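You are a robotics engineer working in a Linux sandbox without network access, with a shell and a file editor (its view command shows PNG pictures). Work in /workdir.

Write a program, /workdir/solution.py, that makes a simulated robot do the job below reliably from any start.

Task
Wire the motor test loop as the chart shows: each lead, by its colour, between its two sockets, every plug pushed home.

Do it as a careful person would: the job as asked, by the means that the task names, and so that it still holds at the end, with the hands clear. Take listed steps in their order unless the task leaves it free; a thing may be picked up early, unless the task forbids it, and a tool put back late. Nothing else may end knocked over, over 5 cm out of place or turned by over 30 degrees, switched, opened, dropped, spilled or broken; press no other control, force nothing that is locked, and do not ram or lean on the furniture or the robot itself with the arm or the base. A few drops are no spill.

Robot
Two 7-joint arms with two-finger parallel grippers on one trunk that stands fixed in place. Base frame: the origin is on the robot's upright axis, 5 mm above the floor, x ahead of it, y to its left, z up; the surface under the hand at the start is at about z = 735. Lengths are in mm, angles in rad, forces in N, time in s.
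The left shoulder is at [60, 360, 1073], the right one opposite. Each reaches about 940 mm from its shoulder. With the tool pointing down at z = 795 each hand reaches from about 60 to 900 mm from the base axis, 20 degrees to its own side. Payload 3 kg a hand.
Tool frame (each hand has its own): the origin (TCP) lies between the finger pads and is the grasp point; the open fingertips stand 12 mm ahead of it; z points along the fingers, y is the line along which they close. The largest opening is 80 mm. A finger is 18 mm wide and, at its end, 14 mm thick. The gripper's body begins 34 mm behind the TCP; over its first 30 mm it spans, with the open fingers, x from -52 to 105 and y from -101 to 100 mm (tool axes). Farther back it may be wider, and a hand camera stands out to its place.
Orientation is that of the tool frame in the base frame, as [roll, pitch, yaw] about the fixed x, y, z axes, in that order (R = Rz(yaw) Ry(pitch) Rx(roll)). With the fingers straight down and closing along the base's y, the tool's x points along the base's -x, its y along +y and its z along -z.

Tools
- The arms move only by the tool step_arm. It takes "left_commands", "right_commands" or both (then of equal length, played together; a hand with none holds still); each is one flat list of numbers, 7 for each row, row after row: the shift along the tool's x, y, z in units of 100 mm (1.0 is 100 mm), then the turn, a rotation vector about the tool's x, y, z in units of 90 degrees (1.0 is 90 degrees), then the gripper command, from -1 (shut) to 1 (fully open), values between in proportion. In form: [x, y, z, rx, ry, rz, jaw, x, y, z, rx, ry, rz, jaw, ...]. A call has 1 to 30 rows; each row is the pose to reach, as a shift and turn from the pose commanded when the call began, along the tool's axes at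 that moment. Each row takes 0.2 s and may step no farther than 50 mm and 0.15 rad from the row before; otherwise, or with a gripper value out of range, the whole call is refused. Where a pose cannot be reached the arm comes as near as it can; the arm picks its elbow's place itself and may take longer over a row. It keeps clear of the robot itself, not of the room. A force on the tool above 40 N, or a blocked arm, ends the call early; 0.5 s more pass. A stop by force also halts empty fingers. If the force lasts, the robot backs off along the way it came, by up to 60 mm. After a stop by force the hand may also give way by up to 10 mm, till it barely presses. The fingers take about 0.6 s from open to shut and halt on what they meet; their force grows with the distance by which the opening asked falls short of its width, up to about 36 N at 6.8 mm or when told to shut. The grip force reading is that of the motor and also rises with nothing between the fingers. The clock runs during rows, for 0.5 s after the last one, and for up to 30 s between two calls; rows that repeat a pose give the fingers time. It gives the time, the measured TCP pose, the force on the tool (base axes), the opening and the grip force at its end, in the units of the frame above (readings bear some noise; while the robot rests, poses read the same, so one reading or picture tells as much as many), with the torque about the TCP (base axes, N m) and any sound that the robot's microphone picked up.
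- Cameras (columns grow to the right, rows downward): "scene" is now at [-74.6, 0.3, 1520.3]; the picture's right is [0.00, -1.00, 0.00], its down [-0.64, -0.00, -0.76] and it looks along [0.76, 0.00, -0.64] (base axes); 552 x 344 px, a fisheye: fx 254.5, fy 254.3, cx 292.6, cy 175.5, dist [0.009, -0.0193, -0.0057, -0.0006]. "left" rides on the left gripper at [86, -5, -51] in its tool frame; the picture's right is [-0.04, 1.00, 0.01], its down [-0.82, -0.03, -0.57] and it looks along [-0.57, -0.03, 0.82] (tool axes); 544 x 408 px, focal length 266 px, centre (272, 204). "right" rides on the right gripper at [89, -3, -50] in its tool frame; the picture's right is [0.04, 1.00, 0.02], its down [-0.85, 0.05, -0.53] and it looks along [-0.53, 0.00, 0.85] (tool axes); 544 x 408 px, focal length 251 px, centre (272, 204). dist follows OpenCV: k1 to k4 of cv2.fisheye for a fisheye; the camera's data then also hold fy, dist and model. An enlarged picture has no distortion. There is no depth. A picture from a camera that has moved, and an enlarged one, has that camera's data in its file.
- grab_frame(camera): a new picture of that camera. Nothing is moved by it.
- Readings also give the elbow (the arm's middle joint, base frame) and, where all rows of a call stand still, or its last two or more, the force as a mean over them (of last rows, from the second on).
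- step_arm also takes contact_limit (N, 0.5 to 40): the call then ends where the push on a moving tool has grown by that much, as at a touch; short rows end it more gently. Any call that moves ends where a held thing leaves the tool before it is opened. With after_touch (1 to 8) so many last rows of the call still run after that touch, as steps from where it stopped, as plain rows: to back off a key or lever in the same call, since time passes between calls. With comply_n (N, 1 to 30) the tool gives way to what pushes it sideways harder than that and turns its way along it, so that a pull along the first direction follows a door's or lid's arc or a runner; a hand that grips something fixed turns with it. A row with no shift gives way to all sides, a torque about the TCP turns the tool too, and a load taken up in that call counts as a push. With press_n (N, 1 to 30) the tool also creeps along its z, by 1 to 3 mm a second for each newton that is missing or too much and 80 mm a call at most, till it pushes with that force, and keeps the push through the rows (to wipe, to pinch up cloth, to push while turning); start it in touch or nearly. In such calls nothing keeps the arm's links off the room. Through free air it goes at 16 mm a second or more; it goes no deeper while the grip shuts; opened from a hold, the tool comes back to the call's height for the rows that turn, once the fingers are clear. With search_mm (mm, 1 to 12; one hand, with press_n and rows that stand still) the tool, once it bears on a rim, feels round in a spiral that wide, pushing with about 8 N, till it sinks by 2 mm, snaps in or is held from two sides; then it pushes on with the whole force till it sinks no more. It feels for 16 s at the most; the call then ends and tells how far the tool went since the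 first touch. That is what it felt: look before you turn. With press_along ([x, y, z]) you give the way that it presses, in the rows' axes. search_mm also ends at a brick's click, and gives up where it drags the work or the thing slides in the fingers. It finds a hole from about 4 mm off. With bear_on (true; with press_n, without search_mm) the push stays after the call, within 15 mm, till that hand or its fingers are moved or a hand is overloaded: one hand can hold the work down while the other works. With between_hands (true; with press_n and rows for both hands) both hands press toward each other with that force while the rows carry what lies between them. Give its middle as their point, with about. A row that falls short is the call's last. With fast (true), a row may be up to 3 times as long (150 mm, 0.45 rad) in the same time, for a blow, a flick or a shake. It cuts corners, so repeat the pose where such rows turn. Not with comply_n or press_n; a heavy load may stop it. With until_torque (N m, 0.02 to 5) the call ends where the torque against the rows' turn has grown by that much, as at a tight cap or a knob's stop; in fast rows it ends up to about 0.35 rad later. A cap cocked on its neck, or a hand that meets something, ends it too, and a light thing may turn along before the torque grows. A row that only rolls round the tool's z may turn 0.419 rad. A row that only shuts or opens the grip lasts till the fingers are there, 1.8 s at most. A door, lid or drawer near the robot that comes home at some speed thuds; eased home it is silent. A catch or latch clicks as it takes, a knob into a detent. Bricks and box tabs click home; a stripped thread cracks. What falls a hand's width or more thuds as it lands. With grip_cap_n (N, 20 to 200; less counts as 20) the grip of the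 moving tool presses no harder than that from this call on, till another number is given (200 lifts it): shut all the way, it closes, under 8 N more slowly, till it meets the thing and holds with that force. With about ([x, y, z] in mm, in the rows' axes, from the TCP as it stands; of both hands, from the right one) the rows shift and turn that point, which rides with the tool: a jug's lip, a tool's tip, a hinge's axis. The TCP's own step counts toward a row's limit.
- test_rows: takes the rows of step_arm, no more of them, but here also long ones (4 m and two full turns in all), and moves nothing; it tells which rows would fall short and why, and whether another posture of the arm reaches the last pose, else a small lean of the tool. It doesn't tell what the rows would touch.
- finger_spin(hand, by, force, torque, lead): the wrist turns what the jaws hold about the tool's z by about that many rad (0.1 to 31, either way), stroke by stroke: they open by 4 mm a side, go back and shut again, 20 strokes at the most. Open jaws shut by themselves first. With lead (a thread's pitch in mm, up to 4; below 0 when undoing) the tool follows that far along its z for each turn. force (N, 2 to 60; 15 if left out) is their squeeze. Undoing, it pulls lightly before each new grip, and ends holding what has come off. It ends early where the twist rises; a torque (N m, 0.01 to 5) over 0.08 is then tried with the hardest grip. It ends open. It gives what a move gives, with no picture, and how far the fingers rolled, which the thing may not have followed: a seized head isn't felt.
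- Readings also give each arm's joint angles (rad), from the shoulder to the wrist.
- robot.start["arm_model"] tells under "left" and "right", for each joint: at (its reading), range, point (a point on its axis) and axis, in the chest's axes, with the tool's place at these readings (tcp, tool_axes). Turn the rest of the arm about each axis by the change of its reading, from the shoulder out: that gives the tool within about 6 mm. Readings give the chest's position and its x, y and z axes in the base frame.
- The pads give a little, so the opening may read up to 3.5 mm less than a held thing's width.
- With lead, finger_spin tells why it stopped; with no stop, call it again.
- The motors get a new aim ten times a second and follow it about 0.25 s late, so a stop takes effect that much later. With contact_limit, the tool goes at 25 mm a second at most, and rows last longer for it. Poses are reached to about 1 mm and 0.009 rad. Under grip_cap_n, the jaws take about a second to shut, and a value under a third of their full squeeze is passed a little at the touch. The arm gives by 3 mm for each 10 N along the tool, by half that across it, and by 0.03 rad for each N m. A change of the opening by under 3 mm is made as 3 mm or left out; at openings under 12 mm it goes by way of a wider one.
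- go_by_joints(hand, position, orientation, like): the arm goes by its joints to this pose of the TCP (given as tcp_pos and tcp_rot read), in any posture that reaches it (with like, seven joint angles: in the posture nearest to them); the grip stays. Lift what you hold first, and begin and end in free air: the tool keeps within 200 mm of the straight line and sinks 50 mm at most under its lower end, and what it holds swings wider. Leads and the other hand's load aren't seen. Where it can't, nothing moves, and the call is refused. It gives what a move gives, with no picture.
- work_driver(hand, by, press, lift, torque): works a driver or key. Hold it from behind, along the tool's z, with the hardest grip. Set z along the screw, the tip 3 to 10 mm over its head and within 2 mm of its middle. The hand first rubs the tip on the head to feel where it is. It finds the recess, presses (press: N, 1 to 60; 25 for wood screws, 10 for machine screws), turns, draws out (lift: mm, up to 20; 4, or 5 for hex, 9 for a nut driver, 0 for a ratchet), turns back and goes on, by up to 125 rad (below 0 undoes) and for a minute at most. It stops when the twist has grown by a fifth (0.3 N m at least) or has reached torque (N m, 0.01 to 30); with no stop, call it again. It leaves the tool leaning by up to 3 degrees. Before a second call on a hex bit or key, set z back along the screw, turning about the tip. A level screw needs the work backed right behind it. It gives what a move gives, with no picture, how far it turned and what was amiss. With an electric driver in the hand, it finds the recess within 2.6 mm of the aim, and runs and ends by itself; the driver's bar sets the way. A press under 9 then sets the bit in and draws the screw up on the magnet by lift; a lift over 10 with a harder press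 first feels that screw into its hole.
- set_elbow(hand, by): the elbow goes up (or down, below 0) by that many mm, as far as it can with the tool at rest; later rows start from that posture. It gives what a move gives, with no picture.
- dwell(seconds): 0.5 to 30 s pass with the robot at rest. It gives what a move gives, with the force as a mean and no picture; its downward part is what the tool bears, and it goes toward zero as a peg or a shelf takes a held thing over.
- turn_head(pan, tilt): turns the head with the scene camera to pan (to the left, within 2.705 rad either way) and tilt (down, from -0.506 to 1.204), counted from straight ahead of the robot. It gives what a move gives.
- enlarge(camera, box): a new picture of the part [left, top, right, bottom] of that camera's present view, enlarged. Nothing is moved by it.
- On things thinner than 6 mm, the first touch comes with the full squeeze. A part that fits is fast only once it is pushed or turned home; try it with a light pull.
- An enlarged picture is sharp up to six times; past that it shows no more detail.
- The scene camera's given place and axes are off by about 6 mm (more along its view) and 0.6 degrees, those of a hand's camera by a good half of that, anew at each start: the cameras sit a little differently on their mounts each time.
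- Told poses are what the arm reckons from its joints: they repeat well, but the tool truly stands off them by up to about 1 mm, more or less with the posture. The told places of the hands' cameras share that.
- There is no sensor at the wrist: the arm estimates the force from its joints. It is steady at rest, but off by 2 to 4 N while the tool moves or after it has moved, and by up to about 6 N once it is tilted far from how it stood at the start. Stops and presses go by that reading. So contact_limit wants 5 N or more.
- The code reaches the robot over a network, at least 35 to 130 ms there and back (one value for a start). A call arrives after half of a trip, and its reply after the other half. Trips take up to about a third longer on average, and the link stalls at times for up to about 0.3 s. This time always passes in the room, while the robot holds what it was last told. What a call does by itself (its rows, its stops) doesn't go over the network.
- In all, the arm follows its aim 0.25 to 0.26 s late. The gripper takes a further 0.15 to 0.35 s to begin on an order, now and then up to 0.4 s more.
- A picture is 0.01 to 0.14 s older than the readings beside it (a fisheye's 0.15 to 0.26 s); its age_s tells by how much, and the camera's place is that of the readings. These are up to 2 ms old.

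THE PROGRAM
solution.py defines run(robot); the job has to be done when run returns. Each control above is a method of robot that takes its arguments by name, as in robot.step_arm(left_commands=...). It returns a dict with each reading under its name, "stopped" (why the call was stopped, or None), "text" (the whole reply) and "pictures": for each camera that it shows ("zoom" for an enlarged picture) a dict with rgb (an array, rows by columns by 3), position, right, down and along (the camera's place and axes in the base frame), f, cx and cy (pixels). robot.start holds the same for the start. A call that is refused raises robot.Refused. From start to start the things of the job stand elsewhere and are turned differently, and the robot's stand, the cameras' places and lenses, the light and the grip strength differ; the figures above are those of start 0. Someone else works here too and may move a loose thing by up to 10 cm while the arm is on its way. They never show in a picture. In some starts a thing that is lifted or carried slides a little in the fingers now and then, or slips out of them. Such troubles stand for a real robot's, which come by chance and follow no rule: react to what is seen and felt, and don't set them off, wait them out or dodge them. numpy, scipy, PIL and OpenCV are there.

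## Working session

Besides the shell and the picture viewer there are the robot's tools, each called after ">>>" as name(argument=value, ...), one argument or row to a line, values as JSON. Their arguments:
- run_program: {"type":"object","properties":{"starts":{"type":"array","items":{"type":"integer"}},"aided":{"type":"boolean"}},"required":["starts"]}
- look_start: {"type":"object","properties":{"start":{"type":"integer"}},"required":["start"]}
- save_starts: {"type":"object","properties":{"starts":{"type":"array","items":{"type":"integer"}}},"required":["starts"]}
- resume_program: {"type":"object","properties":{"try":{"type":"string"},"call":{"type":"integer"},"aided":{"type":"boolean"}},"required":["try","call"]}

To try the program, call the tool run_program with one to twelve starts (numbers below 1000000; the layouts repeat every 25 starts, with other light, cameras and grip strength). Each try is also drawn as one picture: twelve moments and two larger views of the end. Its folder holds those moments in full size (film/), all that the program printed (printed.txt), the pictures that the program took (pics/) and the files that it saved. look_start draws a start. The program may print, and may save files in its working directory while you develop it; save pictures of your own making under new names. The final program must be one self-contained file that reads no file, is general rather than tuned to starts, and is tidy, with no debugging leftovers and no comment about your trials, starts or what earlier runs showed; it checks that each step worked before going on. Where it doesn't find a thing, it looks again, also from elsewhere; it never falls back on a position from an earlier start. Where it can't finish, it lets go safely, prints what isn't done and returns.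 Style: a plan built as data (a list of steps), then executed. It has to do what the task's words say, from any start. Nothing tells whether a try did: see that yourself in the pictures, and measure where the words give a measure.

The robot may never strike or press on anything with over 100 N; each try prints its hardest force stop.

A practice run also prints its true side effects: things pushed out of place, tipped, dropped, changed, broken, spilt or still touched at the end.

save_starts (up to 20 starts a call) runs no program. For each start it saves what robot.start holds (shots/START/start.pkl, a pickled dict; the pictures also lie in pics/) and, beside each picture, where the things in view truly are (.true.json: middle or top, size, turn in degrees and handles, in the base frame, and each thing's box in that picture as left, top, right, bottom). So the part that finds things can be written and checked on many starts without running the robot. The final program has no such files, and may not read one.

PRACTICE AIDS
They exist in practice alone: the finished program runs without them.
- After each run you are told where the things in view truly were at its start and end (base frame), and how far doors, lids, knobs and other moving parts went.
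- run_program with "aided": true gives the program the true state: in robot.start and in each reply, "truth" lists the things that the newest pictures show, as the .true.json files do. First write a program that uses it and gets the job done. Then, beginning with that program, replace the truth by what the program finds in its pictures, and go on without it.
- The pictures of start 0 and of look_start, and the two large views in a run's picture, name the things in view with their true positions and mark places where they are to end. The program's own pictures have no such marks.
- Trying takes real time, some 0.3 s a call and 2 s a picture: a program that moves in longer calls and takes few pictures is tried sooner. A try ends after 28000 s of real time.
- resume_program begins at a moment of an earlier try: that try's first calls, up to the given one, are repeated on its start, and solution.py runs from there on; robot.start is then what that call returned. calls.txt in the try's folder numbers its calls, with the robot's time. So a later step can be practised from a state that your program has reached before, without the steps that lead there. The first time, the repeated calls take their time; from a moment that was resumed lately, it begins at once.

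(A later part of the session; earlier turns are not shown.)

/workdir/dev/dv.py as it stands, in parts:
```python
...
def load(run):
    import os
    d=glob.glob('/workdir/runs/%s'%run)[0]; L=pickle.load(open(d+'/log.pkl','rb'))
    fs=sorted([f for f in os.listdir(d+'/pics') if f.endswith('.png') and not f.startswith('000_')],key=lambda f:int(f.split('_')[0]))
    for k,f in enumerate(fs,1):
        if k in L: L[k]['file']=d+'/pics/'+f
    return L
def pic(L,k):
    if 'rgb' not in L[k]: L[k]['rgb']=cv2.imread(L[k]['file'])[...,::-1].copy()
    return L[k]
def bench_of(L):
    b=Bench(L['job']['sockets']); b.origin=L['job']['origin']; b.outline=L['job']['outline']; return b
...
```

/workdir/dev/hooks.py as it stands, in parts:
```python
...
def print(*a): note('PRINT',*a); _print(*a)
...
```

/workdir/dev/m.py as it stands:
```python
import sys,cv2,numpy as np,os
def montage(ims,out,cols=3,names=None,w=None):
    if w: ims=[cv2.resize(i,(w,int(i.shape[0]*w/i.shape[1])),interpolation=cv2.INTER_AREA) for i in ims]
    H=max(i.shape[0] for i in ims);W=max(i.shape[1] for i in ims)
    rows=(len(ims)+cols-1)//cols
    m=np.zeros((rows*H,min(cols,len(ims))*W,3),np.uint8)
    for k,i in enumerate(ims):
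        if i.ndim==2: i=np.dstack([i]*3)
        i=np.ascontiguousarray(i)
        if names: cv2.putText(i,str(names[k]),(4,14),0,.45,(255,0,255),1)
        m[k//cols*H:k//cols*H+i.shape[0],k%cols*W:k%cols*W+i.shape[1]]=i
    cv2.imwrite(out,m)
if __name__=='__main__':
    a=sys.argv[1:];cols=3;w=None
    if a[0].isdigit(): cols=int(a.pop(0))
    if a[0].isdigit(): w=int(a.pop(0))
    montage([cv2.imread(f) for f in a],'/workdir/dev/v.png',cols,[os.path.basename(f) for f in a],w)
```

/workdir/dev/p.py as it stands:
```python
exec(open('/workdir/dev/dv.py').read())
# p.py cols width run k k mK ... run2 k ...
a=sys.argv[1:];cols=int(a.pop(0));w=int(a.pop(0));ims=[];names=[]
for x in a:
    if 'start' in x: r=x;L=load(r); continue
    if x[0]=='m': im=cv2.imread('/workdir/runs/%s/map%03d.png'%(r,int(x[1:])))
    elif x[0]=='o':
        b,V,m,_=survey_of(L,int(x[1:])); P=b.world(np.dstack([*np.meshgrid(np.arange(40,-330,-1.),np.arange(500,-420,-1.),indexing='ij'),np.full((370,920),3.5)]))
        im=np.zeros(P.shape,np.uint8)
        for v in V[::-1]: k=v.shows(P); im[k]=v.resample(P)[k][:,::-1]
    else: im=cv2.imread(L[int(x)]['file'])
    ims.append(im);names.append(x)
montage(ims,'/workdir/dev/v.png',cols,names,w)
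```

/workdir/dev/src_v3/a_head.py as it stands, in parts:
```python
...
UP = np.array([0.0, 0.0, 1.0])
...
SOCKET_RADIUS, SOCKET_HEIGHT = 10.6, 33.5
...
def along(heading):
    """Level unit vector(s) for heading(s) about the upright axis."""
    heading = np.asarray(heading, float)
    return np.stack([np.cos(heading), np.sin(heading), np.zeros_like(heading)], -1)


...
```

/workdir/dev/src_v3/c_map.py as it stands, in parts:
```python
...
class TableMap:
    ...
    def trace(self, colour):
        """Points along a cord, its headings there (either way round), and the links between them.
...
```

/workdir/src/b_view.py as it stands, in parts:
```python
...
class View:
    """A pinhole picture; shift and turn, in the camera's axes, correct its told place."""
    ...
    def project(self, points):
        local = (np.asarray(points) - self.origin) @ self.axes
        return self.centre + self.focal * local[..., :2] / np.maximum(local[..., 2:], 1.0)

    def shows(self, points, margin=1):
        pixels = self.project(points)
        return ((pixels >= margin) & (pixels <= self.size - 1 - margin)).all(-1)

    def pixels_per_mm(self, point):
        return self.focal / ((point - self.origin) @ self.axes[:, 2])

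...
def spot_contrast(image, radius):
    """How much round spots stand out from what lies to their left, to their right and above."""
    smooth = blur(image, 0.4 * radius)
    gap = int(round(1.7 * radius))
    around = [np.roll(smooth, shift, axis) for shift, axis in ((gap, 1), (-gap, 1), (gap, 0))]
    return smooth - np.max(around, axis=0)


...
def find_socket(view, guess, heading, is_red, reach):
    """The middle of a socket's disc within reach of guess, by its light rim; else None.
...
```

>>> run_program(
  starts=[79,80,82,83,84,85],
  aided=true,
)

```text
start 79: the program ran to its end; ended at 1198 s after 718 calls; force stops 0; side effects: none; picture: runs/044_start79/film.png
truly, at the start (base frame, mm): red test lead middle [623.0, 292.0, 743.0]; red plug middle [580.0, 531.0, 746.0], turned 93.0 degrees; red plug middle [667.0, 54.0, 746.0], turned -174.0 degrees; yellow test lead middle [569.0, 49.0, 744.0]; yellow plug middle [495.0, 256.0, 746.0], turned -35.0 degrees; yellow plug middle [644.0, -162.0, 746.0], turned 158.0 degrees; green test lead middle [686.0, 151.0, 743.0]; green plug middle [644.0, 374.0, 746.0], turned -26.0 degrees; green plug middle [674.0, -66.0, 746.0], turned 169.0 degrees; blue test lead middle [585.0, 157.0, 743.0]; blue plug middle [557.0, 397.0, 746.0], turned 176.0 degrees; blue plug middle [644.0, -77.0, 746.0], turned 14.0 degrees; black test lead middle [754.0, 151.0, 743.0]; black plug middle [715.0, 388.0, 746.0], turned 179.0 degrees; black plug middle [781.0, -87.0, 746.0], turned -168.0 degrees; brown spares box lid flap middle [806.0, -409.0, 743.0], turned to 0.0 degrees (shut 90.0, open 0.0)
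truly, at the end (base frame, mm): red test lead middle [608.0, 310.0, 753.0]; red plug middle [736.0, 290.0, 773.0], turned 77.0 degrees; yellow test lead middle [662.0, 152.0, 755.0]; yellow plug middle [726.0, 334.0, 773.0], turned -77.0 degrees; green test lead middle [697.0, -56.0, 753.0]; green plug middle [823.0, -90.0, 773.0], turned -77.0 degrees; blue test lead middle [677.0, 25.0, 757.0]; blue plug middle [765.0, 164.0, 773.0], turned 101.0 degrees; blue plug middle [813.0, -46.0, 773.0], turned 103.0 degrees; black test lead middle [618.0, 312.0, 752.0]; orange fuse link middle [598.0, 596.0, 755.0], turned -95.0 degrees; brown spares box left lid wing middle [728.0, -517.0, 743.0], turned to 0.0 degrees (shut 90.0, open 0.0); white switch module middle [674.0, 637.0, 759.0], turned -98.0 degrees; black dimmer knob middle [616.0, 666.0, 750.0], turned -40.0 degrees; brown spares box left back ear middle [740.0, -616.0, 743.0], turned to 0.0 degrees (shut 90.0, open 0.0); cream outlet module middle [544.0, 747.0, 758.0], turned -68.0 degrees
truly, parts that move: brown spares box lid flap turns from 90 (shut) to 0 (open) degrees: 0 at the start, 0 to 0 on the way, 0 at the end; brown spares box left lid wing turns from 90 (shut) to 0 (open) degrees: 0 at the start, 0 to 0 on the way, 0 at the end; brown spares box left back ear turns from 90 (shut) to 0 (open) degrees: 0 at the start, 0 to 0 on the way, 0 at the end; brown spares box lid turns from 90 (shut) to 0 (open) degrees: 0 at the start, 0 to 0 on the way, 0 at the end; brown spares box right lid wing turns from 90 (shut) to 0 (open) degrees: 0 at the start, 0 to 0 on the way, 0 at the end
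yellow lead: the fingers do not hold it (they are 0.0 mm apart); trying again
All leads are connected.

start 80: the program ran to its end; ended at 954 s after 571 calls; force stops 0; side effects: none; picture: runs/044_start80/film.png
truly, at the start (base frame, mm): red test lead middle [721.0, 111.0, 753.0]; red plug middle [744.0, 322.0, 755.0], turned -64.0 degrees; red plug middle [690.0, -105.0, 755.0], turned 168.0 degrees; yellow test lead middle [574.0, -82.0, 754.0]; yellow plug middle [604.0, 147.0, 755.0], turned 169.0 degrees; yellow plug middle [605.0, -314.0, 755.0], turned 0.0 degrees; green test lead middle [738.0, -131.0, 752.0]; green plug middle [776.0, 100.0, 755.0], turned -178.0 degrees; green plug middle [718.0, -369.0, 755.0], turned 173.0 degrees; blue test lead middle [575.0, -150.0, 753.0]; blue plug middle [562.0, 75.0, 755.0], turned -19.0 degrees; blue plug middle [618.0, -368.0, 755.0], turned 135.0 degrees; black test lead middle [623.0, -21.0, 753.0]; black plug middle [730.0, 194.0, 755.0], turned 155.0 degrees; black plug middle [518.0, -235.0, 755.0], turned -81.0 degrees; orange fuse link middle [732.0, 396.0, 761.0], turned -57.0 degrees
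truly, at the end (base frame, mm): red test lead middle [679.0, 86.0, 760.0]; red plug middle [787.0, 20.0, 781.0], turned -98.0 degrees; red plug middle [806.0, 149.0, 781.0], turned -102.0 degrees; yellow test lead middle [670.0, -69.0, 762.0]; yellow plug middle [794.0, 65.0, 781.0], turned 81.0 degrees; yellow plug middle [749.0, -237.0, 781.0], turned -102.0 degrees; green test lead middle [624.0, -250.0, 760.0]; green plug middle [756.0, -193.0, 781.0], turned -96.0 degrees; green plug middle [731.0, -365.0, 781.0], turned 83.0 degrees; blue test lead middle [636.0, -202.0, 764.0]; blue plug middle [768.0, -108.0, 781.0], turned 81.0 degrees; blue plug middle [737.0, -321.0, 781.0], turned 82.0 degrees; black test lead middle [684.0, 77.0, 765.0]; black plug middle [775.0, -64.0, 781.0], turned -101.0 degrees; black dimmer knob middle [711.0, 453.0, 757.0], turned -108.0 degrees; orange fuse link middle [732.0, 396.0, 761.0], turned -57.0 degrees
truly, parts that move: brown spares box lid flap turns from 90 (shut) to 0 (open) degrees: 0 at the start, 0 to 0 on the way, 0 at the end; brown spares box left lid wing turns from 90 (shut) to 0 (open) degrees: 0 at the start, 0 to 0 on the way, 0 at the end
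All leads are connected.

start 82: the program ran to its end; ended at 956 s after 575 calls; force stops 0; side effects: none; picture: runs/044_start82/film.png
truly, at the start (base frame, mm): red test lead middle [694.0, 27.0, 736.0]; red plug middle [780.0, 256.0, 739.0], turned -2.0 degrees; red plug middle [608.0, -201.0, 739.0], turned 157.0 degrees; yellow test lead middle [565.0, -92.0, 736.0]; yellow plug middle [537.0, 139.0, 739.0], turned -4.0 degrees; yellow plug middle [487.0, -303.0, 739.0], turned 142.0 degrees; green test lead middle [736.0, -93.0, 736.0]; green plug middle [805.0, 116.0, 739.0], turned -17.0 degrees; green plug middle [712.0, -318.0, 739.0], turned 148.0 degrees; blue test lead middle [604.0, -92.0, 736.0]; blue plug middle [649.0, 148.0, 739.0], turned -10.0 degrees; blue plug middle [555.0, -332.0, 739.0], turned 168.0 degrees; black test lead middle [652.0, -155.0, 737.0]; black plug middle [662.0, 55.0, 739.0], turned -70.0 degrees; black plug middle [619.0, -378.0, 739.0], turned -34.0 degrees; orange fuse link middle [725.0, 282.0, 746.0], turned -94.0 degrees
truly, at the end (base frame, mm): red test lead middle [664.0, 52.0, 745.0]; red plug middle [776.0, -28.0, 767.0], turned -98.0 degrees; yellow test lead middle [654.0, -119.0, 748.0]; yellow plug middle [784.0, 19.0, 767.0], turned -100.0 degrees; yellow plug middle [729.0, -284.0, 767.0], turned -101.0 degrees; green test lead middle [603.0, -297.0, 748.0]; green plug middle [738.0, -237.0, 767.0], turned 80.0 degrees; green plug middle [706.0, -412.0, 767.0], turned 79.0 degrees; blue test lead middle [617.0, -234.0, 747.0]; blue plug middle [752.0, -156.0, 767.0], turned -99.0 degrees; blue plug middle [715.0, -365.0, 767.0], turned 81.0 degrees; black test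 lead middle [673.0, 41.0, 747.0]; black plug middle [761.0, -109.0, 767.0], turned -101.0 degrees; black dimmer knob middle [730.0, 382.0, 742.0], turned -111.0 degrees; cream outlet module middle [784.0, 468.0, 751.0], turned -105.0 degrees; orange fuse link middle [725.0, 282.0, 746.0], turned -94.0 degrees
truly, parts that move: brown spares box lid flap turns from 90 (shut) to 0 (open) degrees: 0 at the start, 0 to 0 on the way, 0 at the end; brown spares box lid turns from 90 (shut) to 0 (open) degrees: 0 at the start, 0 to 0 on the way, 0 at the end; brown spares box right lid wing turns from 90 (shut) to 0 (open) degrees: 0 at the start, 0 to 0 on the way, 0 at the end
All leads are connected.

start 83: the program ran to its end; ended at 929 s after 505 calls; force stops 0; side effects: none; picture: runs/044_start83/film.png
truly, at the start (base frame, mm): red test lead middle [665.0, 18.0, 737.0]; red plug middle [655.0, 255.0, 739.0], turned -172.0 degrees; red plug middle [660.0, -224.0, 739.0], turned -1.0 degrees; yellow test lead middle [558.0, 53.0, 736.0]; yellow plug middle [542.0, 281.0, 739.0], turned -40.0 degrees; yellow plug middle [579.0, -183.0, 739.0], turned 167.0 degrees; green test lead middle [755.0, 106.0, 736.0]; green plug middle [789.0, 328.0, 739.0], turned -20.0 degrees; green plug middle [770.0, -124.0, 739.0], turned 178.0 degrees; blue test lead middle [639.0, -12.0, 736.0]; blue plug middle [597.0, 212.0, 739.0], turned -142.0 degrees; blue plug middle [607.0, -250.0, 739.0], turned -13.0 degrees; black test lead middle [693.0, -68.0, 736.0]; black plug middle [692.0, 174.0, 739.0], turned -180.0 degrees; black plug middle [687.0, -307.0, 739.0], turned -179.0 degrees
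truly, at the end (base frame, mm): red test lead middle [665.0, 152.0, 747.0]; red plug middle [786.0, 95.0, 766.0], turned 88.0 degrees; yellow test lead middle [681.0, -16.0, 746.0]; yellow plug middle [787.0, 140.0, 766.0], turned -88.0 degrees; yellow plug middle [782.0, -165.0, 766.0], turned 119.0 degrees; green test lead middle [666.0, -220.0, 753.0]; green plug middle [783.0, -120.0, 766.0], turned -90.0 degrees; green plug middle [780.0, -295.0, 766.0], turned -92.0 degrees; blue test lead middle [664.0, -133.0, 748.0]; blue plug middle [784.0, -35.0, 766.0], turned 85.0 degrees; blue plug middle [780.0, -250.0, 766.0], turned 76.0 degrees; black test lead middle [675.0, 138.0, 745.0]; black plug middle [785.0, 10.0, 766.0], turned 88.0 degrees; black dimmer knob middle [672.0, 508.0, 743.0], turned -59.0 degrees; cream outlet module middle [712.0, 598.0, 751.0], turned -91.0 degrees; orange fuse link middle [760.0, 415.0, 747.0], turned -129.0 degrees
truly, parts that move: brown spares box lid flap turns from 90 (shut) to 0 (open) degrees: 0 at the start, 0 to 0 on the way, 0 at the end
All leads are connected.

start 84: the program ran to its end; ended at 919 s after 547 calls; force stops 1, the hardest at 40 N; side effects: none; picture: runs/044_start84/film.png
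truly, at the start (base frame, mm): red test lead middle [695.0, 247.0, 739.0]; red plug middle [652.0, 483.0, 741.0], turned -173.0 degrees; yellow test lead middle [507.0, 155.0, 738.0]; yellow plug middle [522.0, 387.0, 741.0], turned -14.0 degrees; yellow plug middle [595.0, -59.0, 741.0], turned -145.0 degrees; green test lead middle [671.0, 225.0, 739.0]; green plug middle [604.0, 436.0, 741.0], turned 13.0 degrees; green plug middle [743.0, 29.0, 741.0], turned 165.0 degrees; blue test lead middle [665.0, 34.0, 738.0]; blue plug middle [564.0, 242.0, 741.0], turned 32.0 degrees; blue plug middle [691.0, -199.0, 741.0], turned 117.0 degrees; black test lead middle [702.0, 131.0, 740.0]; black plug middle [694.0, 370.0, 741.0], turned 178.0 degrees; black plug middle [740.0, -101.0, 741.0], turned -14.0 degrees; orange fuse link middle [571.0, 569.0, 748.0], turned -73.0 degrees; black dimmer knob middle [567.0, 618.0, 744.0], turned -114.0 degrees
truly, at the end (base frame, mm): red test lead middle [625.0, 244.0, 747.0]; red plug middle [740.0, 235.0, 768.0], turned -80.0 degrees; red plug middle [720.0, 364.0, 768.0], turned 102.0 degrees; yellow test lead middle [654.0, 115.0, 751.0]; yellow plug middle [733.0, 280.0, 768.0], turned -75.0 degrees; yellow plug middle [781.0, -21.0, 768.0], turned -81.0 degrees; green test lead middle [666.0, -66.0, 747.0]; green plug middle [774.0, 23.0, 768.0], turned -79.0 degrees; green plug middle [802.0, -150.0, 768.0], turned 101.0 degrees; blue test lead middle [662.0, -18.0, 747.0]; blue plug middle [795.0, -106.0, 768.0], turned -82.0 degrees; black test lead middle [626.0, 253.0, 748.0]; black plug middle [754.0, 151.0, 768.0], turned -81.0 degrees; black plug middle [713.0, 408.0, 768.0], turned -81.0 degrees; orange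 fuse link middle [571.0, 569.0, 748.0], turned -73.0 degrees; brown spares box left lid wing middle [678.0, -570.0, 737.0], turned to 0.0 degrees (shut 90.0, open 0.0)
truly, parts that move: brown spares box left lid wing turns from 90 (shut) to 0 (open) degrees: 0 at the start, 0 to 0 on the way, 0 at the end; brown spares box lid flap turns from 90 (shut) to 0 (open) degrees: 0 at the start, 0 to 0 on the way, 0 at the end; brown spares box left back ear turns from 90 (shut) to 0 (open) degrees: 0 at the start, 0 to 0 on the way, 0 at the end; brown spares box lid turns from 90 (shut) to 0 (open) degrees: 0 at the start, 0 to 0 on the way, 0 at the end; brown spares box right lid wing turns from 90 (shut) to 0 (open) degrees: 0 at the start, 0 to 0 on the way, 0 at the end
black lead: the fingers do not hold it (they are 17.4 mm apart); trying again
All leads are connected.

start 85: the program ran to its end; ended at 185 s after 161 calls; force stops 0; side effects: none; picture: runs/044_start85/film.png
truly, at the start (base frame, mm): red test lead middle [680.0, 159.0, 746.0]; red plug middle [567.0, 356.0, 749.0], turned -156.0 degrees; red plug middle [636.0, -51.0, 749.0], turned 139.0 degrees; yellow test lead middle [572.0, -31.0, 747.0]; yellow plug middle [596.0, 209.0, 749.0], turned 153.0 degrees; yellow plug middle [523.0, -260.0, 749.0], turned -35.0 degrees; green test lead middle [722.0, 150.0, 747.0]; green plug middle [640.0, 353.0, 749.0], turned -137.0 degrees; green plug middle [753.0, -59.0, 749.0], turned 30.0 degrees; blue test lead middle [549.0, -29.0, 746.0]; blue plug middle [536.0, 204.0, 749.0], turned -2.0 degrees; blue plug middle [596.0, -259.0, 749.0], turned -166.0 degrees; black test lead middle [755.0, -24.0, 746.0];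 black plug middle [765.0, 219.0, 749.0], turned 177.0 degrees; black plug middle [724.0, -261.0, 749.0], turned -21.0 degrees
truly, at the end (base frame, mm): red test lead middle [680.0, 159.0, 746.0]; red plug middle [567.0, 356.0, 749.0], turned -156.0 degrees; red plug middle [636.0, -51.0, 749.0], turned 139.0 degrees; yellow test lead middle [572.0, -31.0, 747.0]; yellow plug middle [596.0, 209.0, 749.0], turned 153.0 degrees; yellow plug middle [523.0, -260.0, 749.0], turned -35.0 degrees; green test lead middle [722.0, 150.0, 747.0]; green plug middle [640.0, 353.0, 749.0], turned -137.0 degrees; green plug middle [753.0, -59.0, 749.0], turned 30.0 degrees; blue test lead middle [549.0, -29.0, 746.0]; blue plug middle [536.0, 204.0, 749.0], turned -2.0 degrees; blue plug middle [596.0, -259.0, 749.0], turned -166.0 degrees; black test lead middle [755.0, -24.0, 746.0]; black plug middle [765.0, 219.0, 749.0], turned 177.0 degrees; black plug middle [724.0, -261.0, 749.0], turned -21.0 degrees; orange fuse link middle [662.0, 464.0, 757.0], turned -64.0 degrees
truly, parts that move: brown spares box lid flap turns from 90 (shut) to 0 (open) degrees: 0 at the start, 0 to 0 on the way, 0 at the end
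Could not measure the sockets: not all sockets can be measured
Not done: the red, yellow, green, blue, black lead(s).
```

```bash
cd /workdir && for f in runs/044*/trace.txt; do echo -n "$f "; grep -A3 "PUSH HOME" $f | grep -v "^--" | sed 's/  */ /g' | awk '/PUSH/{printf " |"} /took/{printf " %s",$7} /push /{printf " %s",$4} /reply/{printf " REPLY"} /PRINT/{printf " OUT"}'; echo; done; grep -h -B4 -A4 "passed its limit" runs/044*/trace.txt | cut -c1-200; python3 - <<'E'
exec(open('/workdir/dev/dv.py').read())
L=load('044_start85'); b=bench_of(L); print(b.sockets[[0,9]])
import os
for k,p in L.items():
    if isinstance(k,int) and 'pose' in p and k<45:
        v=View(pic(L,k),p['shift']); r=[]
        for n,s in enumerate(b.sockets):
            if v.shows(s,30):
                f=find_socket(v,s,b.heading,n%2,42); r.append((n,None if f is None else (f-s).round().astype(int).tolist()))
        print(k,p['cam'],p['shift'],r)
E
python3 dev/p.py 4 390 044_start85 5 6 8 9 10 11 12 13 16 17 19 20
```

```text
runs/044_start79/trace.txt  | 9.0 True | 9.0 True | 8.7 True | 9.0 True | 9.0 True | 8.7 True | 9.0 True | 9.0 True
runs/044_start80/trace.txt  | 9.0 True | 9.0 True | 9.0 True | 8.6 True | 8.6 True | 8.6 True | 8.6 True | 8.6 True
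runs/044_start82/trace.txt  | 9.5 True | 9.4 True | 9.0 True | 9.5 True | 9.5 True | 9.1 True | 9.5 True | 9.6 True
runs/044_start83/trace.txt  | 8.6 True | 8.7 True | 8.6 True | 8.7 True | 8.7 True | 8.6 True | 8.6 True | 8.6 True
runs/044_start84/trace.txt  | 9.0 True | 8.9 True | 9.0 True | 8.7 True | 9.0 True | 8.7 True | 8.7 True | 8.7 True
runs/044_start85/trace.txt 
185  284    took rise 0.6 op 1.9 grip 29
201  307 == p57 black L at [-61, 170] lead 65 hand 27 tilt 30 op 40 front 15 cost 1.6/2.0 -> socket 4 top [-93, 170] land [-215, 330] 61
201  307    saw [([-59, 174], 64, 0.96), ([-225, -254], -154, 0.94)] [[-58, 174, 4, 90], [-225, -254, 4, 90]]
204  311    do p58 black L at [-59, 170] lead 67 hand 29 tilt 30 op 40 front 15 cost 1.6/2.0 -> socket 4 top [-93, 170] land [-215, 330] 61
210  320   reply 1 (left hand): the force on the tool passed its limit at 40 N (the readings are from after the  {} [0.5, -0.1, -1.0] 17.4
210  320    took rise -0.5 op 17.4 grip 0
210  320 PRINT black lead: the fingers do not hold it (they are 17.4 mm apart); trying again
223  331 == p62 black L at [-59, 174] lead 41 hand 21 tilt 44 op 28 front 17 cost 2.0/2.4 -> socket 4 top [-93, 170] land [-215, 330] 61
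223  331    saw [([-216, -246], -149, 0.94), ([-55, 178], 40, 0.92)] [[-53, 178, 4, 90], [-216, -246, 4, 90]]
[[ 790.6  355.7  773.5]
 [ 810.5 -221.   773.5]]
4 left [0. 0. 0.] []
5 left [-2.6  0.4  2.8] [(0, None), (1, None)]
6 left [-2.6  0.4  2.8] []
7 left [-3.   0.7  3. ] [(0, [-11, -39, -5]), (1, [-12, -42, -5])]
8 left [-3.   0.7  3. ] [(2, [-12, -45, -3]), (3, [-13, -46, -3])]
9 left [-3.   0.7  3. ] [(2, [-10, -38, -6]), (3, [-11, -39, -4])]
10 left [-3.   0.7  3. ] [(4, [-15, -42, -2]), (5, [-15, -43, -3])]
11 left [-3.   0.7  3. ] [(4, [-13, -36, -5]), (5, [-14, -36, -5])]
12 left [-3.   0.7  3. ] [(6, [-14, -43, -2]), (7, [-18, -41, -3])]
13 left [-3.   0.7  3. ] [(6, [-12, -37, -5]), (7, [-17, -35, -4])]
14 left [-3.   0.7  3. ] [(8, [-19, -38, -3]), (9, [-20, -40, -3])]
15 right [0. 0. 0.] []
16 right [ 0.9 -2.4 -0.3] [(8, [-20, -30, -5]), (9, [-20, -33, -5])]
17 right [ 0.9 -2.4 -0.3] []
18 right [ 1.7 -2.6 -0. ] [(8, None), (9, None)]
19 right [ 1.7 -2.6 -0. ] [(6, [-15, -34, -4]), (7, [-18, -33, -5])]
20 right [ 1.7 -2.6 -0. ] [(6, [-15, -41, -2]), (7, None)]
21 right [ 1.7 -2.6 -0. ] [(4, [-15, -33, -4]), (5, [-16, -34, -5])]
22 right [ 1.7 -2.6 -0. ] [(4, [-15, -41, -3]), (5, [-16, -42, -4])]
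23 right [ 1.7 -2.6 -0. ] [(2, [-12, -36, -5]), (3, [-14, -38, -4])]
24 left [-2.8  0.6  2.9] []
25 left [-2.4  0.8  2.8] [(0, None), (1, None)]
26 left [-2.4  0.8  2.8] []
27 left [-2.8  1.   2.4] [(0, [-10, -41, -6]), (1, [-10, -44, -7])]
28 left [-2.8  1.   2.4] [(2, [-14, -44, 1]), (3, [-12, -47, -4])]
29 left [-2.8  1.   2.4] [(2, [-9, -39, -6]), (3, [-11, -40, -5]), (4, None)]
30 left [-2.8  1.   2.4] [(4, [-14, -43, -3]), (5, [-15, -44, -4]), (6, None)]
31 left [-2.8  1.   2.4] [(4, [-11, -36, -6]), (5, [-13, -37, -6]), (6, None)]
32 left [-2.8  1.   2.4] [(6, [-13, -44, -3]), (7, [-18, -42, -2])]
33 left [-2.8  1.   2.4] [(6, [-11, -37, -5]), (7, [-15, -36, -5])]
34 left [-2.8  1.   2.4] [(8, [-18, -39, -4]), (9, [-19, -41, -4])]
35 left [-2.8  1.   2.4] [(8, [-17, -32, -4]), (9, [-18, -35, -5])]
36 right [ 1.3 -2.5 -0.2] []
37 right [ 1.1 -2.4 -0. ] [(8, [-19, -29, -5]), (9, [-19, -32, -6])]
38 right [ 1.1 -2.4 -0. ] []
39 right [ 1.9 -2.6 -0. ] [(8, [-19, -38, -5]), (9, [-19, -41, -6])]
40 right [ 1.9 -2.6 -0. ] [(6, [-14, -34, -4]), (7, [-17, -33, -6])]
41 right [ 1.9 -2.6 -0. ] [(6, [-14, -42, -4]), (7, [-18, -41, -4])]
42 right [ 1.9 -2.6 -0. ] [(4, [-14, -33, -5]), (5, [-14, -34, -6])]
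43 right [ 1.9 -2.6 -0. ] [(4, [-14, -42, -4]), (5, [-15, -43, -5])]
44 right [ 1.9 -2.6 -0. ] [(2, [-11, -36, -6]), (3, [-12, -37, -6])]
```

View /workdir/dev/v.png

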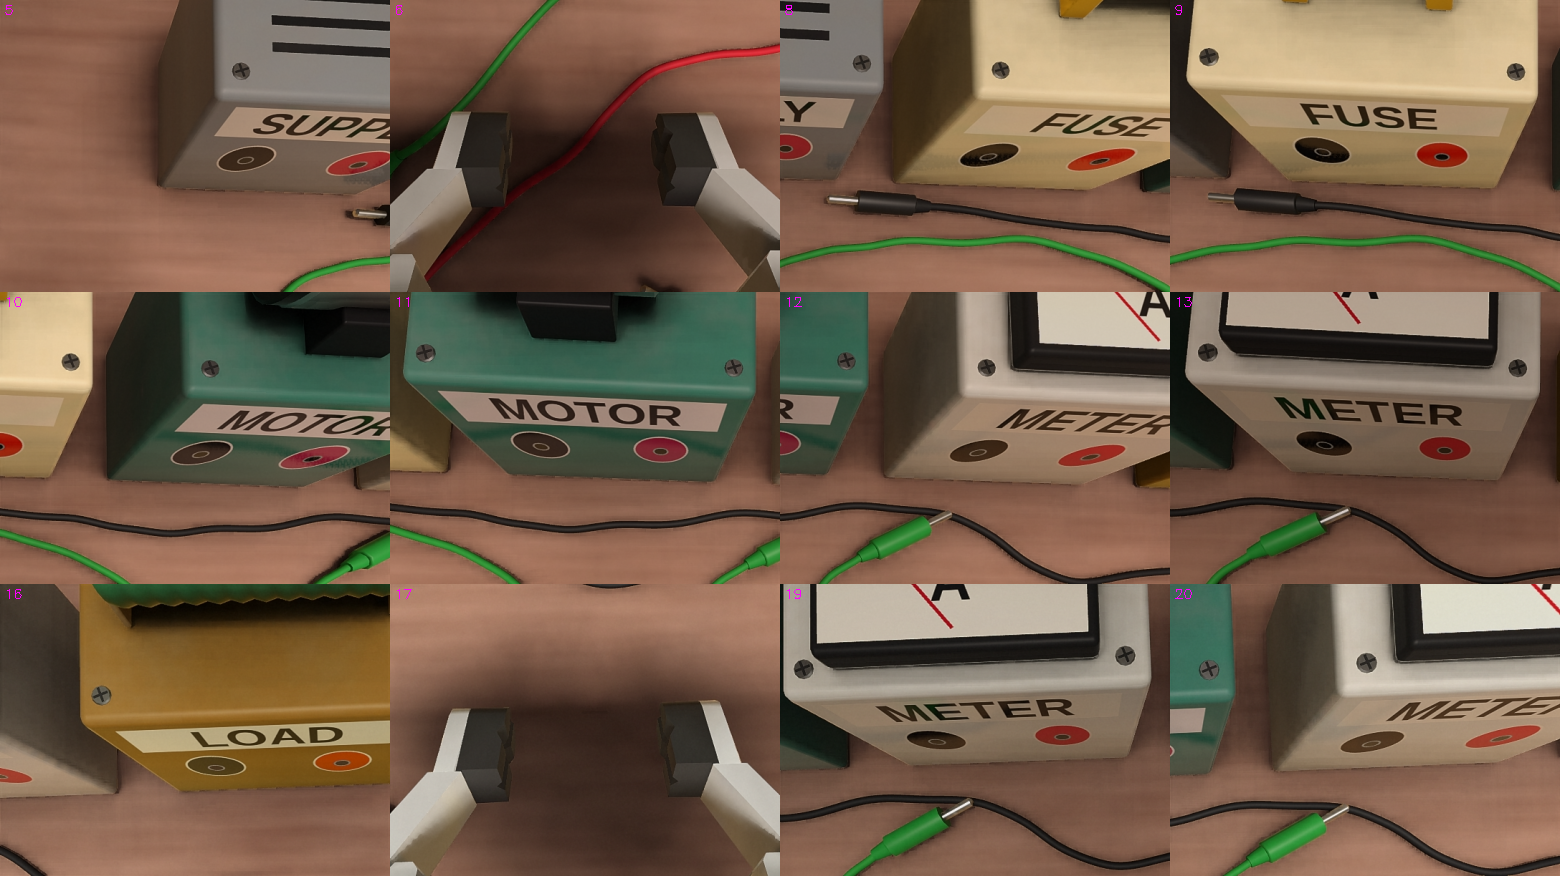

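```bash
cd /workdir && python3 - <<'E'
import glob,re,numpy as np
D={}
for f in sorted(glob.glob('runs/0[2-4]*/trace.txt')):
    for l in open(f):
        m=re.search(r'head \[(.*?)\] \[(.*?)\]',l)
        if m: D[f.split('start')[1].split('/')[0]]=[float(x) for x in (m[1]+' '+m[2]).replace(',',' ').split()]+[float(x) for a in re.findall(r'array\(\[(.*?)\]',l) for x in a.split(',')]; break
A=np.array([v for v in D.values() if len(v)==12]); np.set_printoptions(precision=2,suppress=True,linewidth=150); print(len(A)); print(A.mean(0)); print(A.std(0)); print(np.abs(A).max(0))
E
python3 dev/p.py 2 700 044_start84 57 58 63 m58; grep -h "touch " runs/04[034]*/trace.txt | awk '$1<120{printf "%s ",$4}'
```

```text
60
[ 0.25  0.04 -0.47 -0.04 -0.05 -0.13 -1.68  0.52  1.   -0.16  0.63  0.03]
[2.09 1.36 7.47 0.33 0.31 0.37 1.93 1.78 3.42 2.23 2.33 3.88]
[ 5.9  2.7 18.9  1.   0.8  1.1  6.   4.9 10.6  6.3  5.5 10.3]
0.9 1.0 2.3 2.2 1.5 2.1 0.8 0.1 2.3 2.4 0.5 0.6 1.2 1.1 1.6 1.4 0.9 0.8 3.0 2.4 -0.2 -0.0 0.4 -0.1 2.1 2.2 0.6 0.5 3.0 2.7 0.2 0.3 1.8 2.0 1.1 1.6 
```

View /workdir/dev/v.png

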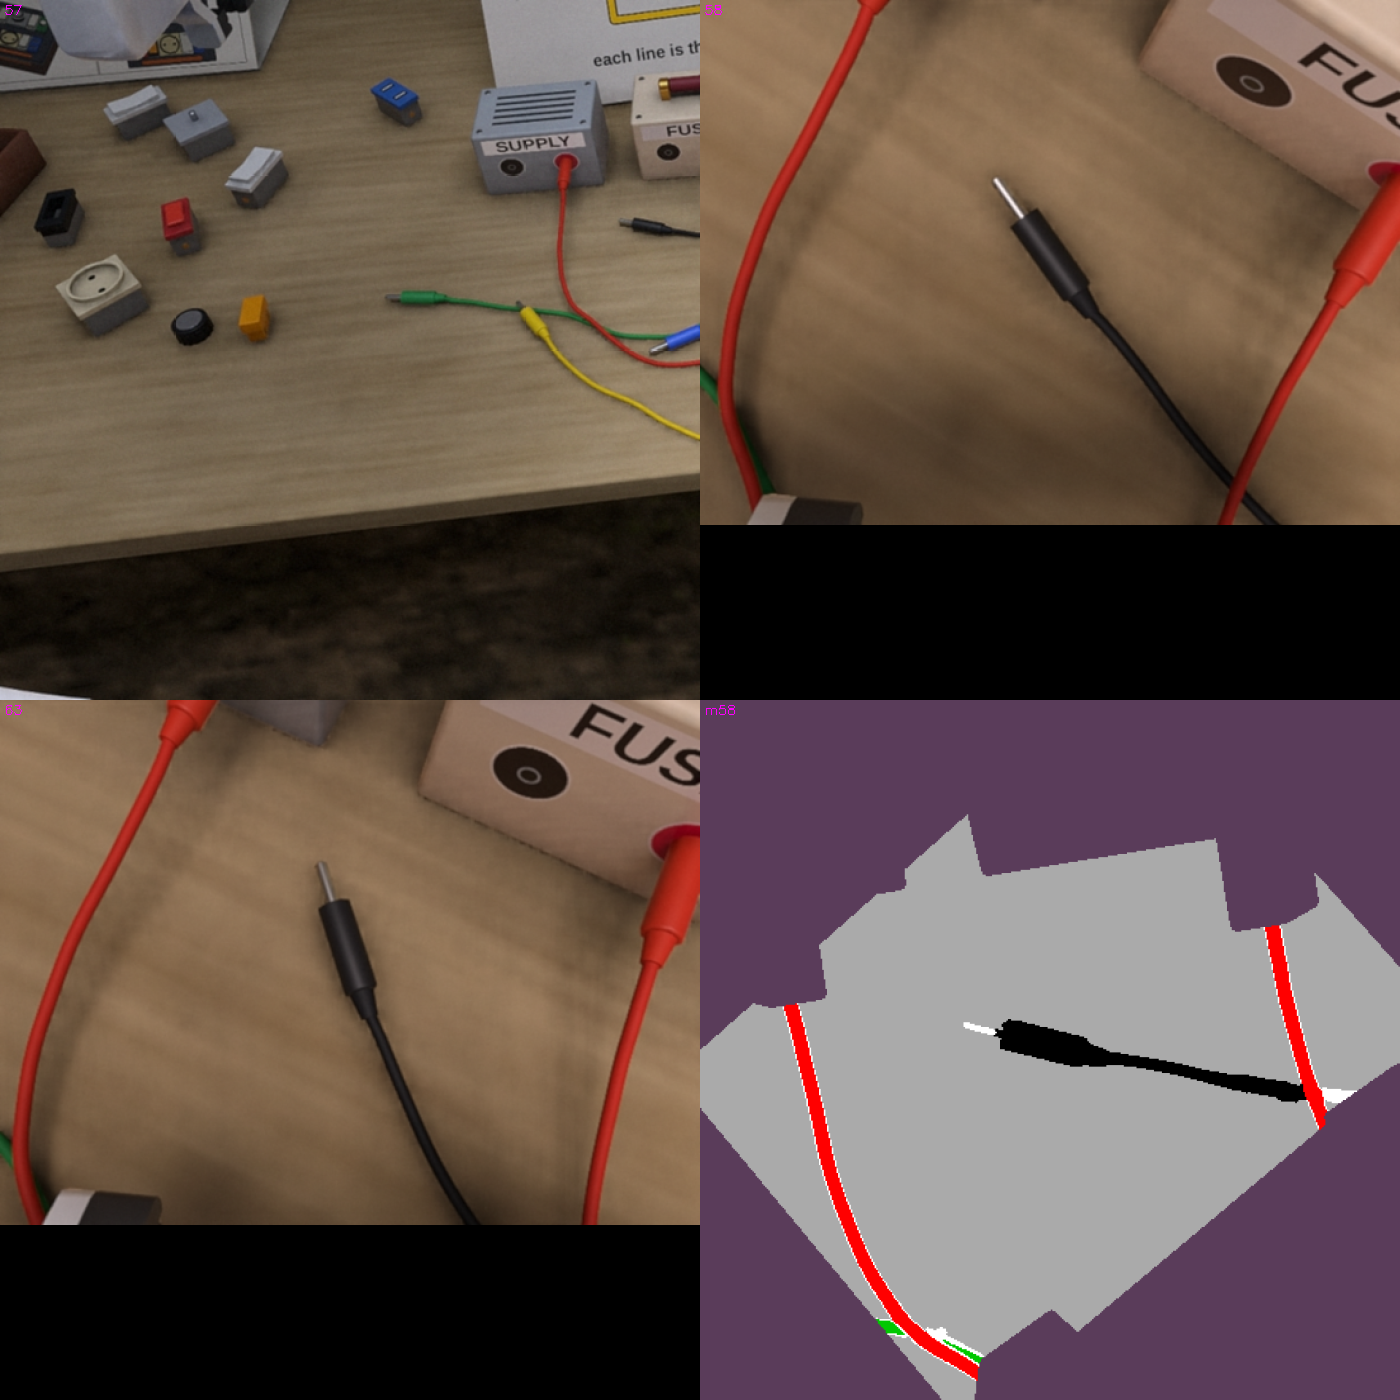

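```bash
cd /workdir && python3 - <<'E'
exec(open('/workdir/dev/dv.py').read())
L=load('044_start85'); b=bench_of(L)
print([(k,p['cam'],p['ctx'],p['call']) for k,p in L.items() if isinstance(k,int) and k<6])
v=View(pic(L,2)); im=np.ascontiguousarray(v.rgb[...,::-1].astype(np.uint8)); P=v.project(b.sockets); print(im.shape,P)
near=800*along(.04)+773.5*UP; size=SOCKET_RADIUS*v.pixels_per_mm(near); print(size)
red=spot_contrast(v.logs[...,0]-v.logs[...,1],size); dark=spot_contrast(-v.logs.max(-1),size)
y0,y1,x0,x1=int(P[:,1].min()-50),int(P[:,1].max()+40),int(P[0,0]-50),int(P[-1,0]+80)
outs=[]
for I in (im,np.dstack([np.clip(red*400,0,255)]*3).astype(np.uint8),np.dstack([np.clip(dark*400,0,255)]*3).astype(np.uint8)):
    I=cv2.resize(I[y0:y1,x0:x1],None,fx=3,fy=3)
    for i,p in enumerate(P): cv2.circle(I,(int((p[0]-x0+.5)*3),int((p[1]-y0+.5)*3)),5,(0,255,255) if i%2 else (255,255,0),1)
    outs.append(I)
cv2.imwrite('/workdir/dev/v.png',np.vstack(outs))
E
```

```text
[(1, 'scene', '', 9), (2, 'scene', '', 10), (3, 'scene', 'read_chart', 11), (4, 'left', 'measure_sockets', 13), (5, 'left', 'measure_sockets', 14)]
(552, 552, 3) [[106. 271.]
 [131. 271.]
 [175. 272.]
 [201. 272.]
 [245. 272.]
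 [271. 272.]
 [313. 273.]
 [340. 272.]
 [384. 272.]
 [409. 272.]]
5.576199860287686
```

View /workdir/dev/v.png

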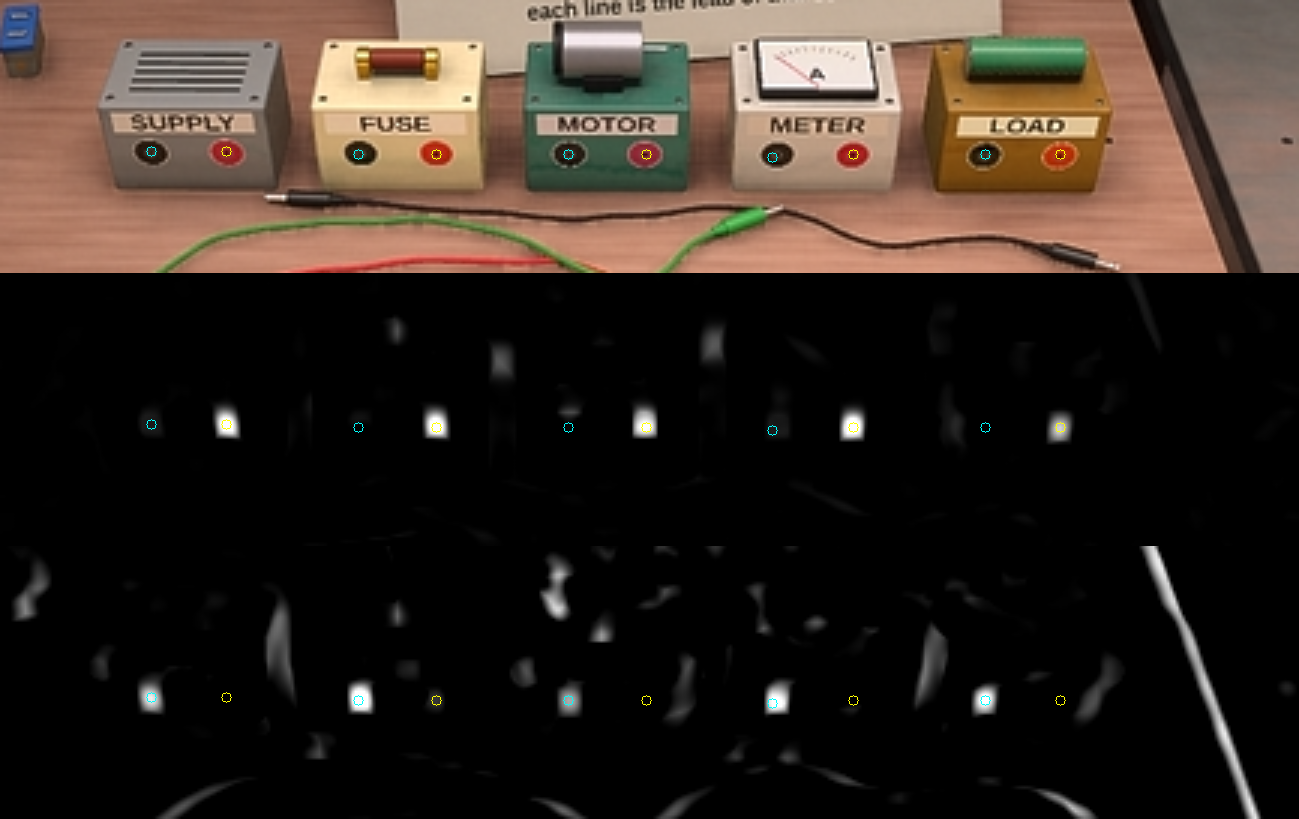

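```bash
cd /workdir && head -12 runs/044_start85/calls.txt | tr '\n' ';'; python3 - <<'E'
exec(open('/workdir/dev/dv.py').read())
import json
for r in('044_start85','044_start84'):
    L=load(r); print(json.load(open('/workdir/runs/%s/pics/000_scene.json'%r)) if glob.glob('/workdir/runs/%s/pics/000_scene.json'%r) else '')
    for k in(1,2,3):
        p=pic(L,k); v=View(p); print(k,p['position'],p['along'],p.get('age_s'))
        if k>1: print('   ',np.array([(np.reshape(o['box'],(2,2)).mean(0)-v.project(np.array(o['centre'])))/v.pixels_per_mm(np.array(o['centre'])) for o in p['truth'] if 'plug' in o['name'] and 'box' in o]).T)
print(p['truth'][0])
L=load('044_start85'); ims=[]
for k in(2,3):
    v=View(pic(L,k)); im=np.ascontiguousarray(v.rgb[...,::-1].astype(np.uint8))
    for o in L[2]['truth']:
        if 'plug' in o['name']: cv2.circle(im,tuple(v.project(np.array(o['centre'])).round().astype(int).tolist()),3,(255,255,0),1)
    ims.append(im)
cv2.imwrite('/workdir/dev/v.png',np.hstack(ims))
E
```

```text
1 1.3 s step_arm;2 4.4 s step_arm;3 5.7 s go_by_joints;4 6.5 s step_arm;5 9.6 s step_arm;6 10.9 s go_by_joints;7 12.1 s turn_head;8 13.1 s dwell;9 13.2 s grab_frame;10 13.2 s enlarge;11 13.3 s enlarge;12 16.9 s step_arm;{'position': [-74.1, -15.7, 1524.5], 'right': [-0.1716, -0.9852, 0.0], 'down': [-0.5996, 0.1044, -0.7935], 'along': [0.7817, -0.1362, -0.6086], 'f': 264.0, 'cx': 274.9, 'cy': 166.6, 'fy': 263.8, 'dist': [0.0054, -0.0183, -0.0059, -0.0014], 'model': 'fisheye', 'age_s': 0.242}
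1 [ -73.9    3.5 1521.9] [ 0.8  0.  -0.6] 0.215
2 [ -73.9    3.5 1521.9] [ 0.8  0.  -0.6] 0.218
    []
3 [ -73.9    3.5 1521.9] [ 0.8  0.  -0.6] 0.217
    []
{'position': [-74.8, 15.1, 1522.6], 'right': [0.1673, -0.9859, 0.0], 'down': [-0.6164, -0.1046, -0.7805], 'along': [0.7695, 0.1306, -0.6252], 'f': 255.5, 'cx': 267.0, 'cy': 181.0, 'fy': 255.3, 'dist': [0.0278, -0.0258, -0.0054, -0.0007], 'model': 'fisheye', 'age_s': 0.191}
1 [ -73.8    3.5 1522.2] [ 0.8  0.  -0.6] 0.171
2 [ -73.8    3.5 1522.2] [ 0.8  0.  -0.6] 0.164
    []
3 [ -73.8    3.5 1522.2] [ 0.8  0.  -0.6] 0.164
    []
{'name': 'red test lead', 'centre': [695.0, 247.0, 739.0], 'corners': [[655.0, 461.0, 741.0], [767.0, 79.0, 742.0], [796.0, 72.0, 743.0], [655.0, 461.0, 741.0]], 'top_z': 743.0}
```

View /workdir/dev/v.png

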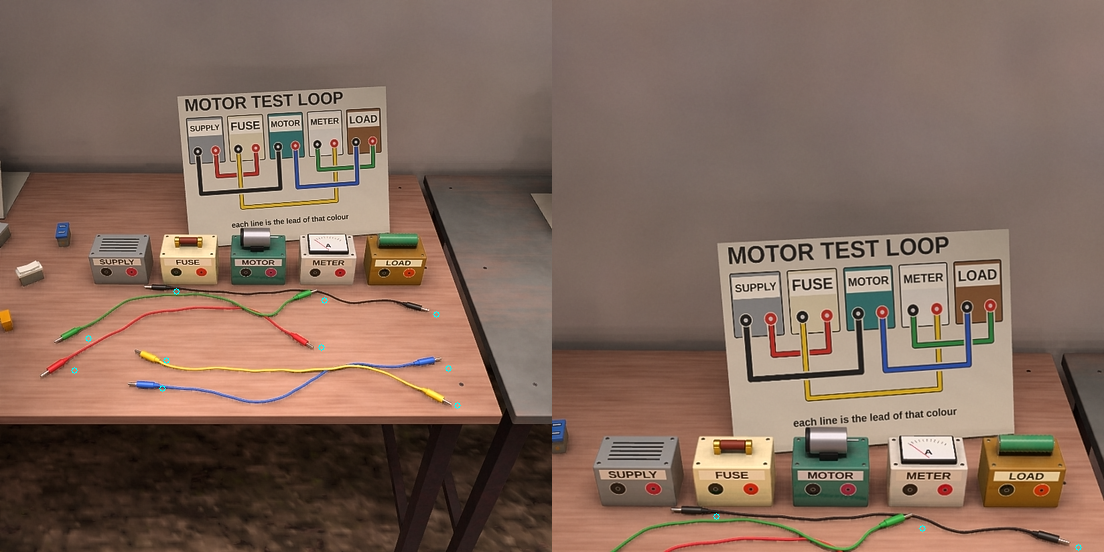

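>>> save_starts(
  starts=[85],
)

```text
shots/85: start.pkl, pics/000_scene.true.json, pics/000_right.true.json, pics/000_left.true.json
```

>>> save_starts(
  starts=[200,201,202,203,204,205,206,207,208,209,210,211,212,213,214,215,216,217,218,219],
)

```text
shots/200: start.pkl, pics/000_scene.true.json, pics/000_right.true.json, pics/000_left.true.json
shots/201: start.pkl, pics/000_scene.true.json, pics/000_right.true.json, pics/000_left.true.json
shots/202: start.pkl, pics/000_scene.true.json, pics/000_right.true.json, pics/000_left.true.json
shots/203: start.pkl, pics/000_scene.true.json, pics/000_right.true.json, pics/000_left.true.json
shots/204: start.pkl, pics/000_scene.true.json, pics/000_right.true.json, pics/000_left.true.json
shots/205: start.pkl, pics/000_scene.true.json, pics/000_right.true.json, pics/000_left.true.json
shots/206: start.pkl, pics/000_scene.true.json, pics/000_right.true.json, pics/000_left.true.json
shots/207: start.pkl, pics/000_scene.true.json, pics/000_right.true.json, pics/000_left.true.json
shots/208: start.pkl, pics/000_scene.true.json, pics/000_right.true.json, pics/000_left.true.json
shots/209: start.pkl, pics/000_scene.true.json, pics/000_right.true.json, pics/000_left.true.json
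shots/210: start.pkl, pics/000_scene.true.json, pics/000_right.true.json, pics/000_left.true.json
shots/211: start.pkl, pics/000_scene.true.json, pics/000_right.true.json, pics/000_left.true.json
shots/212: start.pkl, pics/000_scene.true.json, pics/000_right.true.json, pics/000_left.true.json
shots/213: start.pkl, pics/000_scene.true.json, pics/000_right.true.json, pics/000_left.true.json
shots/214: start.pkl, pics/000_scene.true.json, pics/000_right.true.json, pics/000_left.true.json
shots/215: start.pkl, pics/000_scene.true.json, pics/000_right.true.json, pics/000_left.true.json
shots/216: start.pkl, pics/000_scene.true.json, pics/000_right.true.json, pics/000_left.true.json
shots/217: start.pkl, pics/000_scene.true.json, pics/000_right.true.json, pics/000_left.true.json
shots/218: start.pkl, pics/000_scene.true.json, pics/000_right.true.json, pics/000_left.true.json
shots/219: start.pkl, pics/000_scene.true.json, pics/000_right.true.json, pics/000_left.true.json
```

>>> save_starts(
  starts=[220,221,222,223,224,225,226,227,228,229,230,231,232,233,234,235,236,237,238,239],
)

```text
shots/220: start.pkl, pics/000_scene.true.json, pics/000_right.true.json, pics/000_left.true.json
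shots/221: start.pkl, pics/000_scene.true.json, pics/000_right.true.json, pics/000_left.true.json
shots/222: start.pkl, pics/000_scene.true.json, pics/000_right.true.json, pics/000_left.true.json
shots/223: start.pkl, pics/000_scene.true.json, pics/000_right.true.json, pics/000_left.true.json
shots/224: start.pkl, pics/000_scene.true.json, pics/000_right.true.json, pics/000_left.true.json
shots/225: start.pkl, pics/000_scene.true.json, pics/000_right.true.json, pics/000_left.true.json
shots/226: start.pkl, pics/000_scene.true.json, pics/000_right.true.json, pics/000_left.true.json
shots/227: start.pkl, pics/000_scene.true.json, pics/000_right.true.json, pics/000_left.true.json
shots/228: start.pkl, pics/000_scene.true.json, pics/000_right.true.json, pics/000_left.true.json
shots/229: start.pkl, pics/000_scene.true.json, pics/000_right.true.json, pics/000_left.true.json
shots/230: start.pkl, pics/000_scene.true.json, pics/000_right.true.json, pics/000_left.true.json
shots/231: start.pkl, pics/000_scene.true.json, pics/000_right.true.json, pics/000_left.true.json
shots/232: start.pkl, pics/000_scene.true.json, pics/000_right.true.json, pics/000_left.true.json
shots/233: start.pkl, pics/000_scene.true.json, pics/000_right.true.json, pics/000_left.true.json
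shots/234: start.pkl, pics/000_scene.true.json, pics/000_right.true.json, pics/000_left.true.json
shots/235: start.pkl, pics/000_scene.true.json, pics/000_right.true.json, pics/000_left.true.json
shots/236: start.pkl, pics/000_scene.true.json, pics/000_right.true.json, pics/000_left.true.json
shots/237: start.pkl, pics/000_scene.true.json, pics/000_right.true.json, pics/000_left.true.json
shots/238: start.pkl, pics/000_scene.true.json, pics/000_right.true.json, pics/000_left.true.json
shots/239: start.pkl, pics/000_scene.true.json, pics/000_right.true.json, pics/000_left.true.json
```

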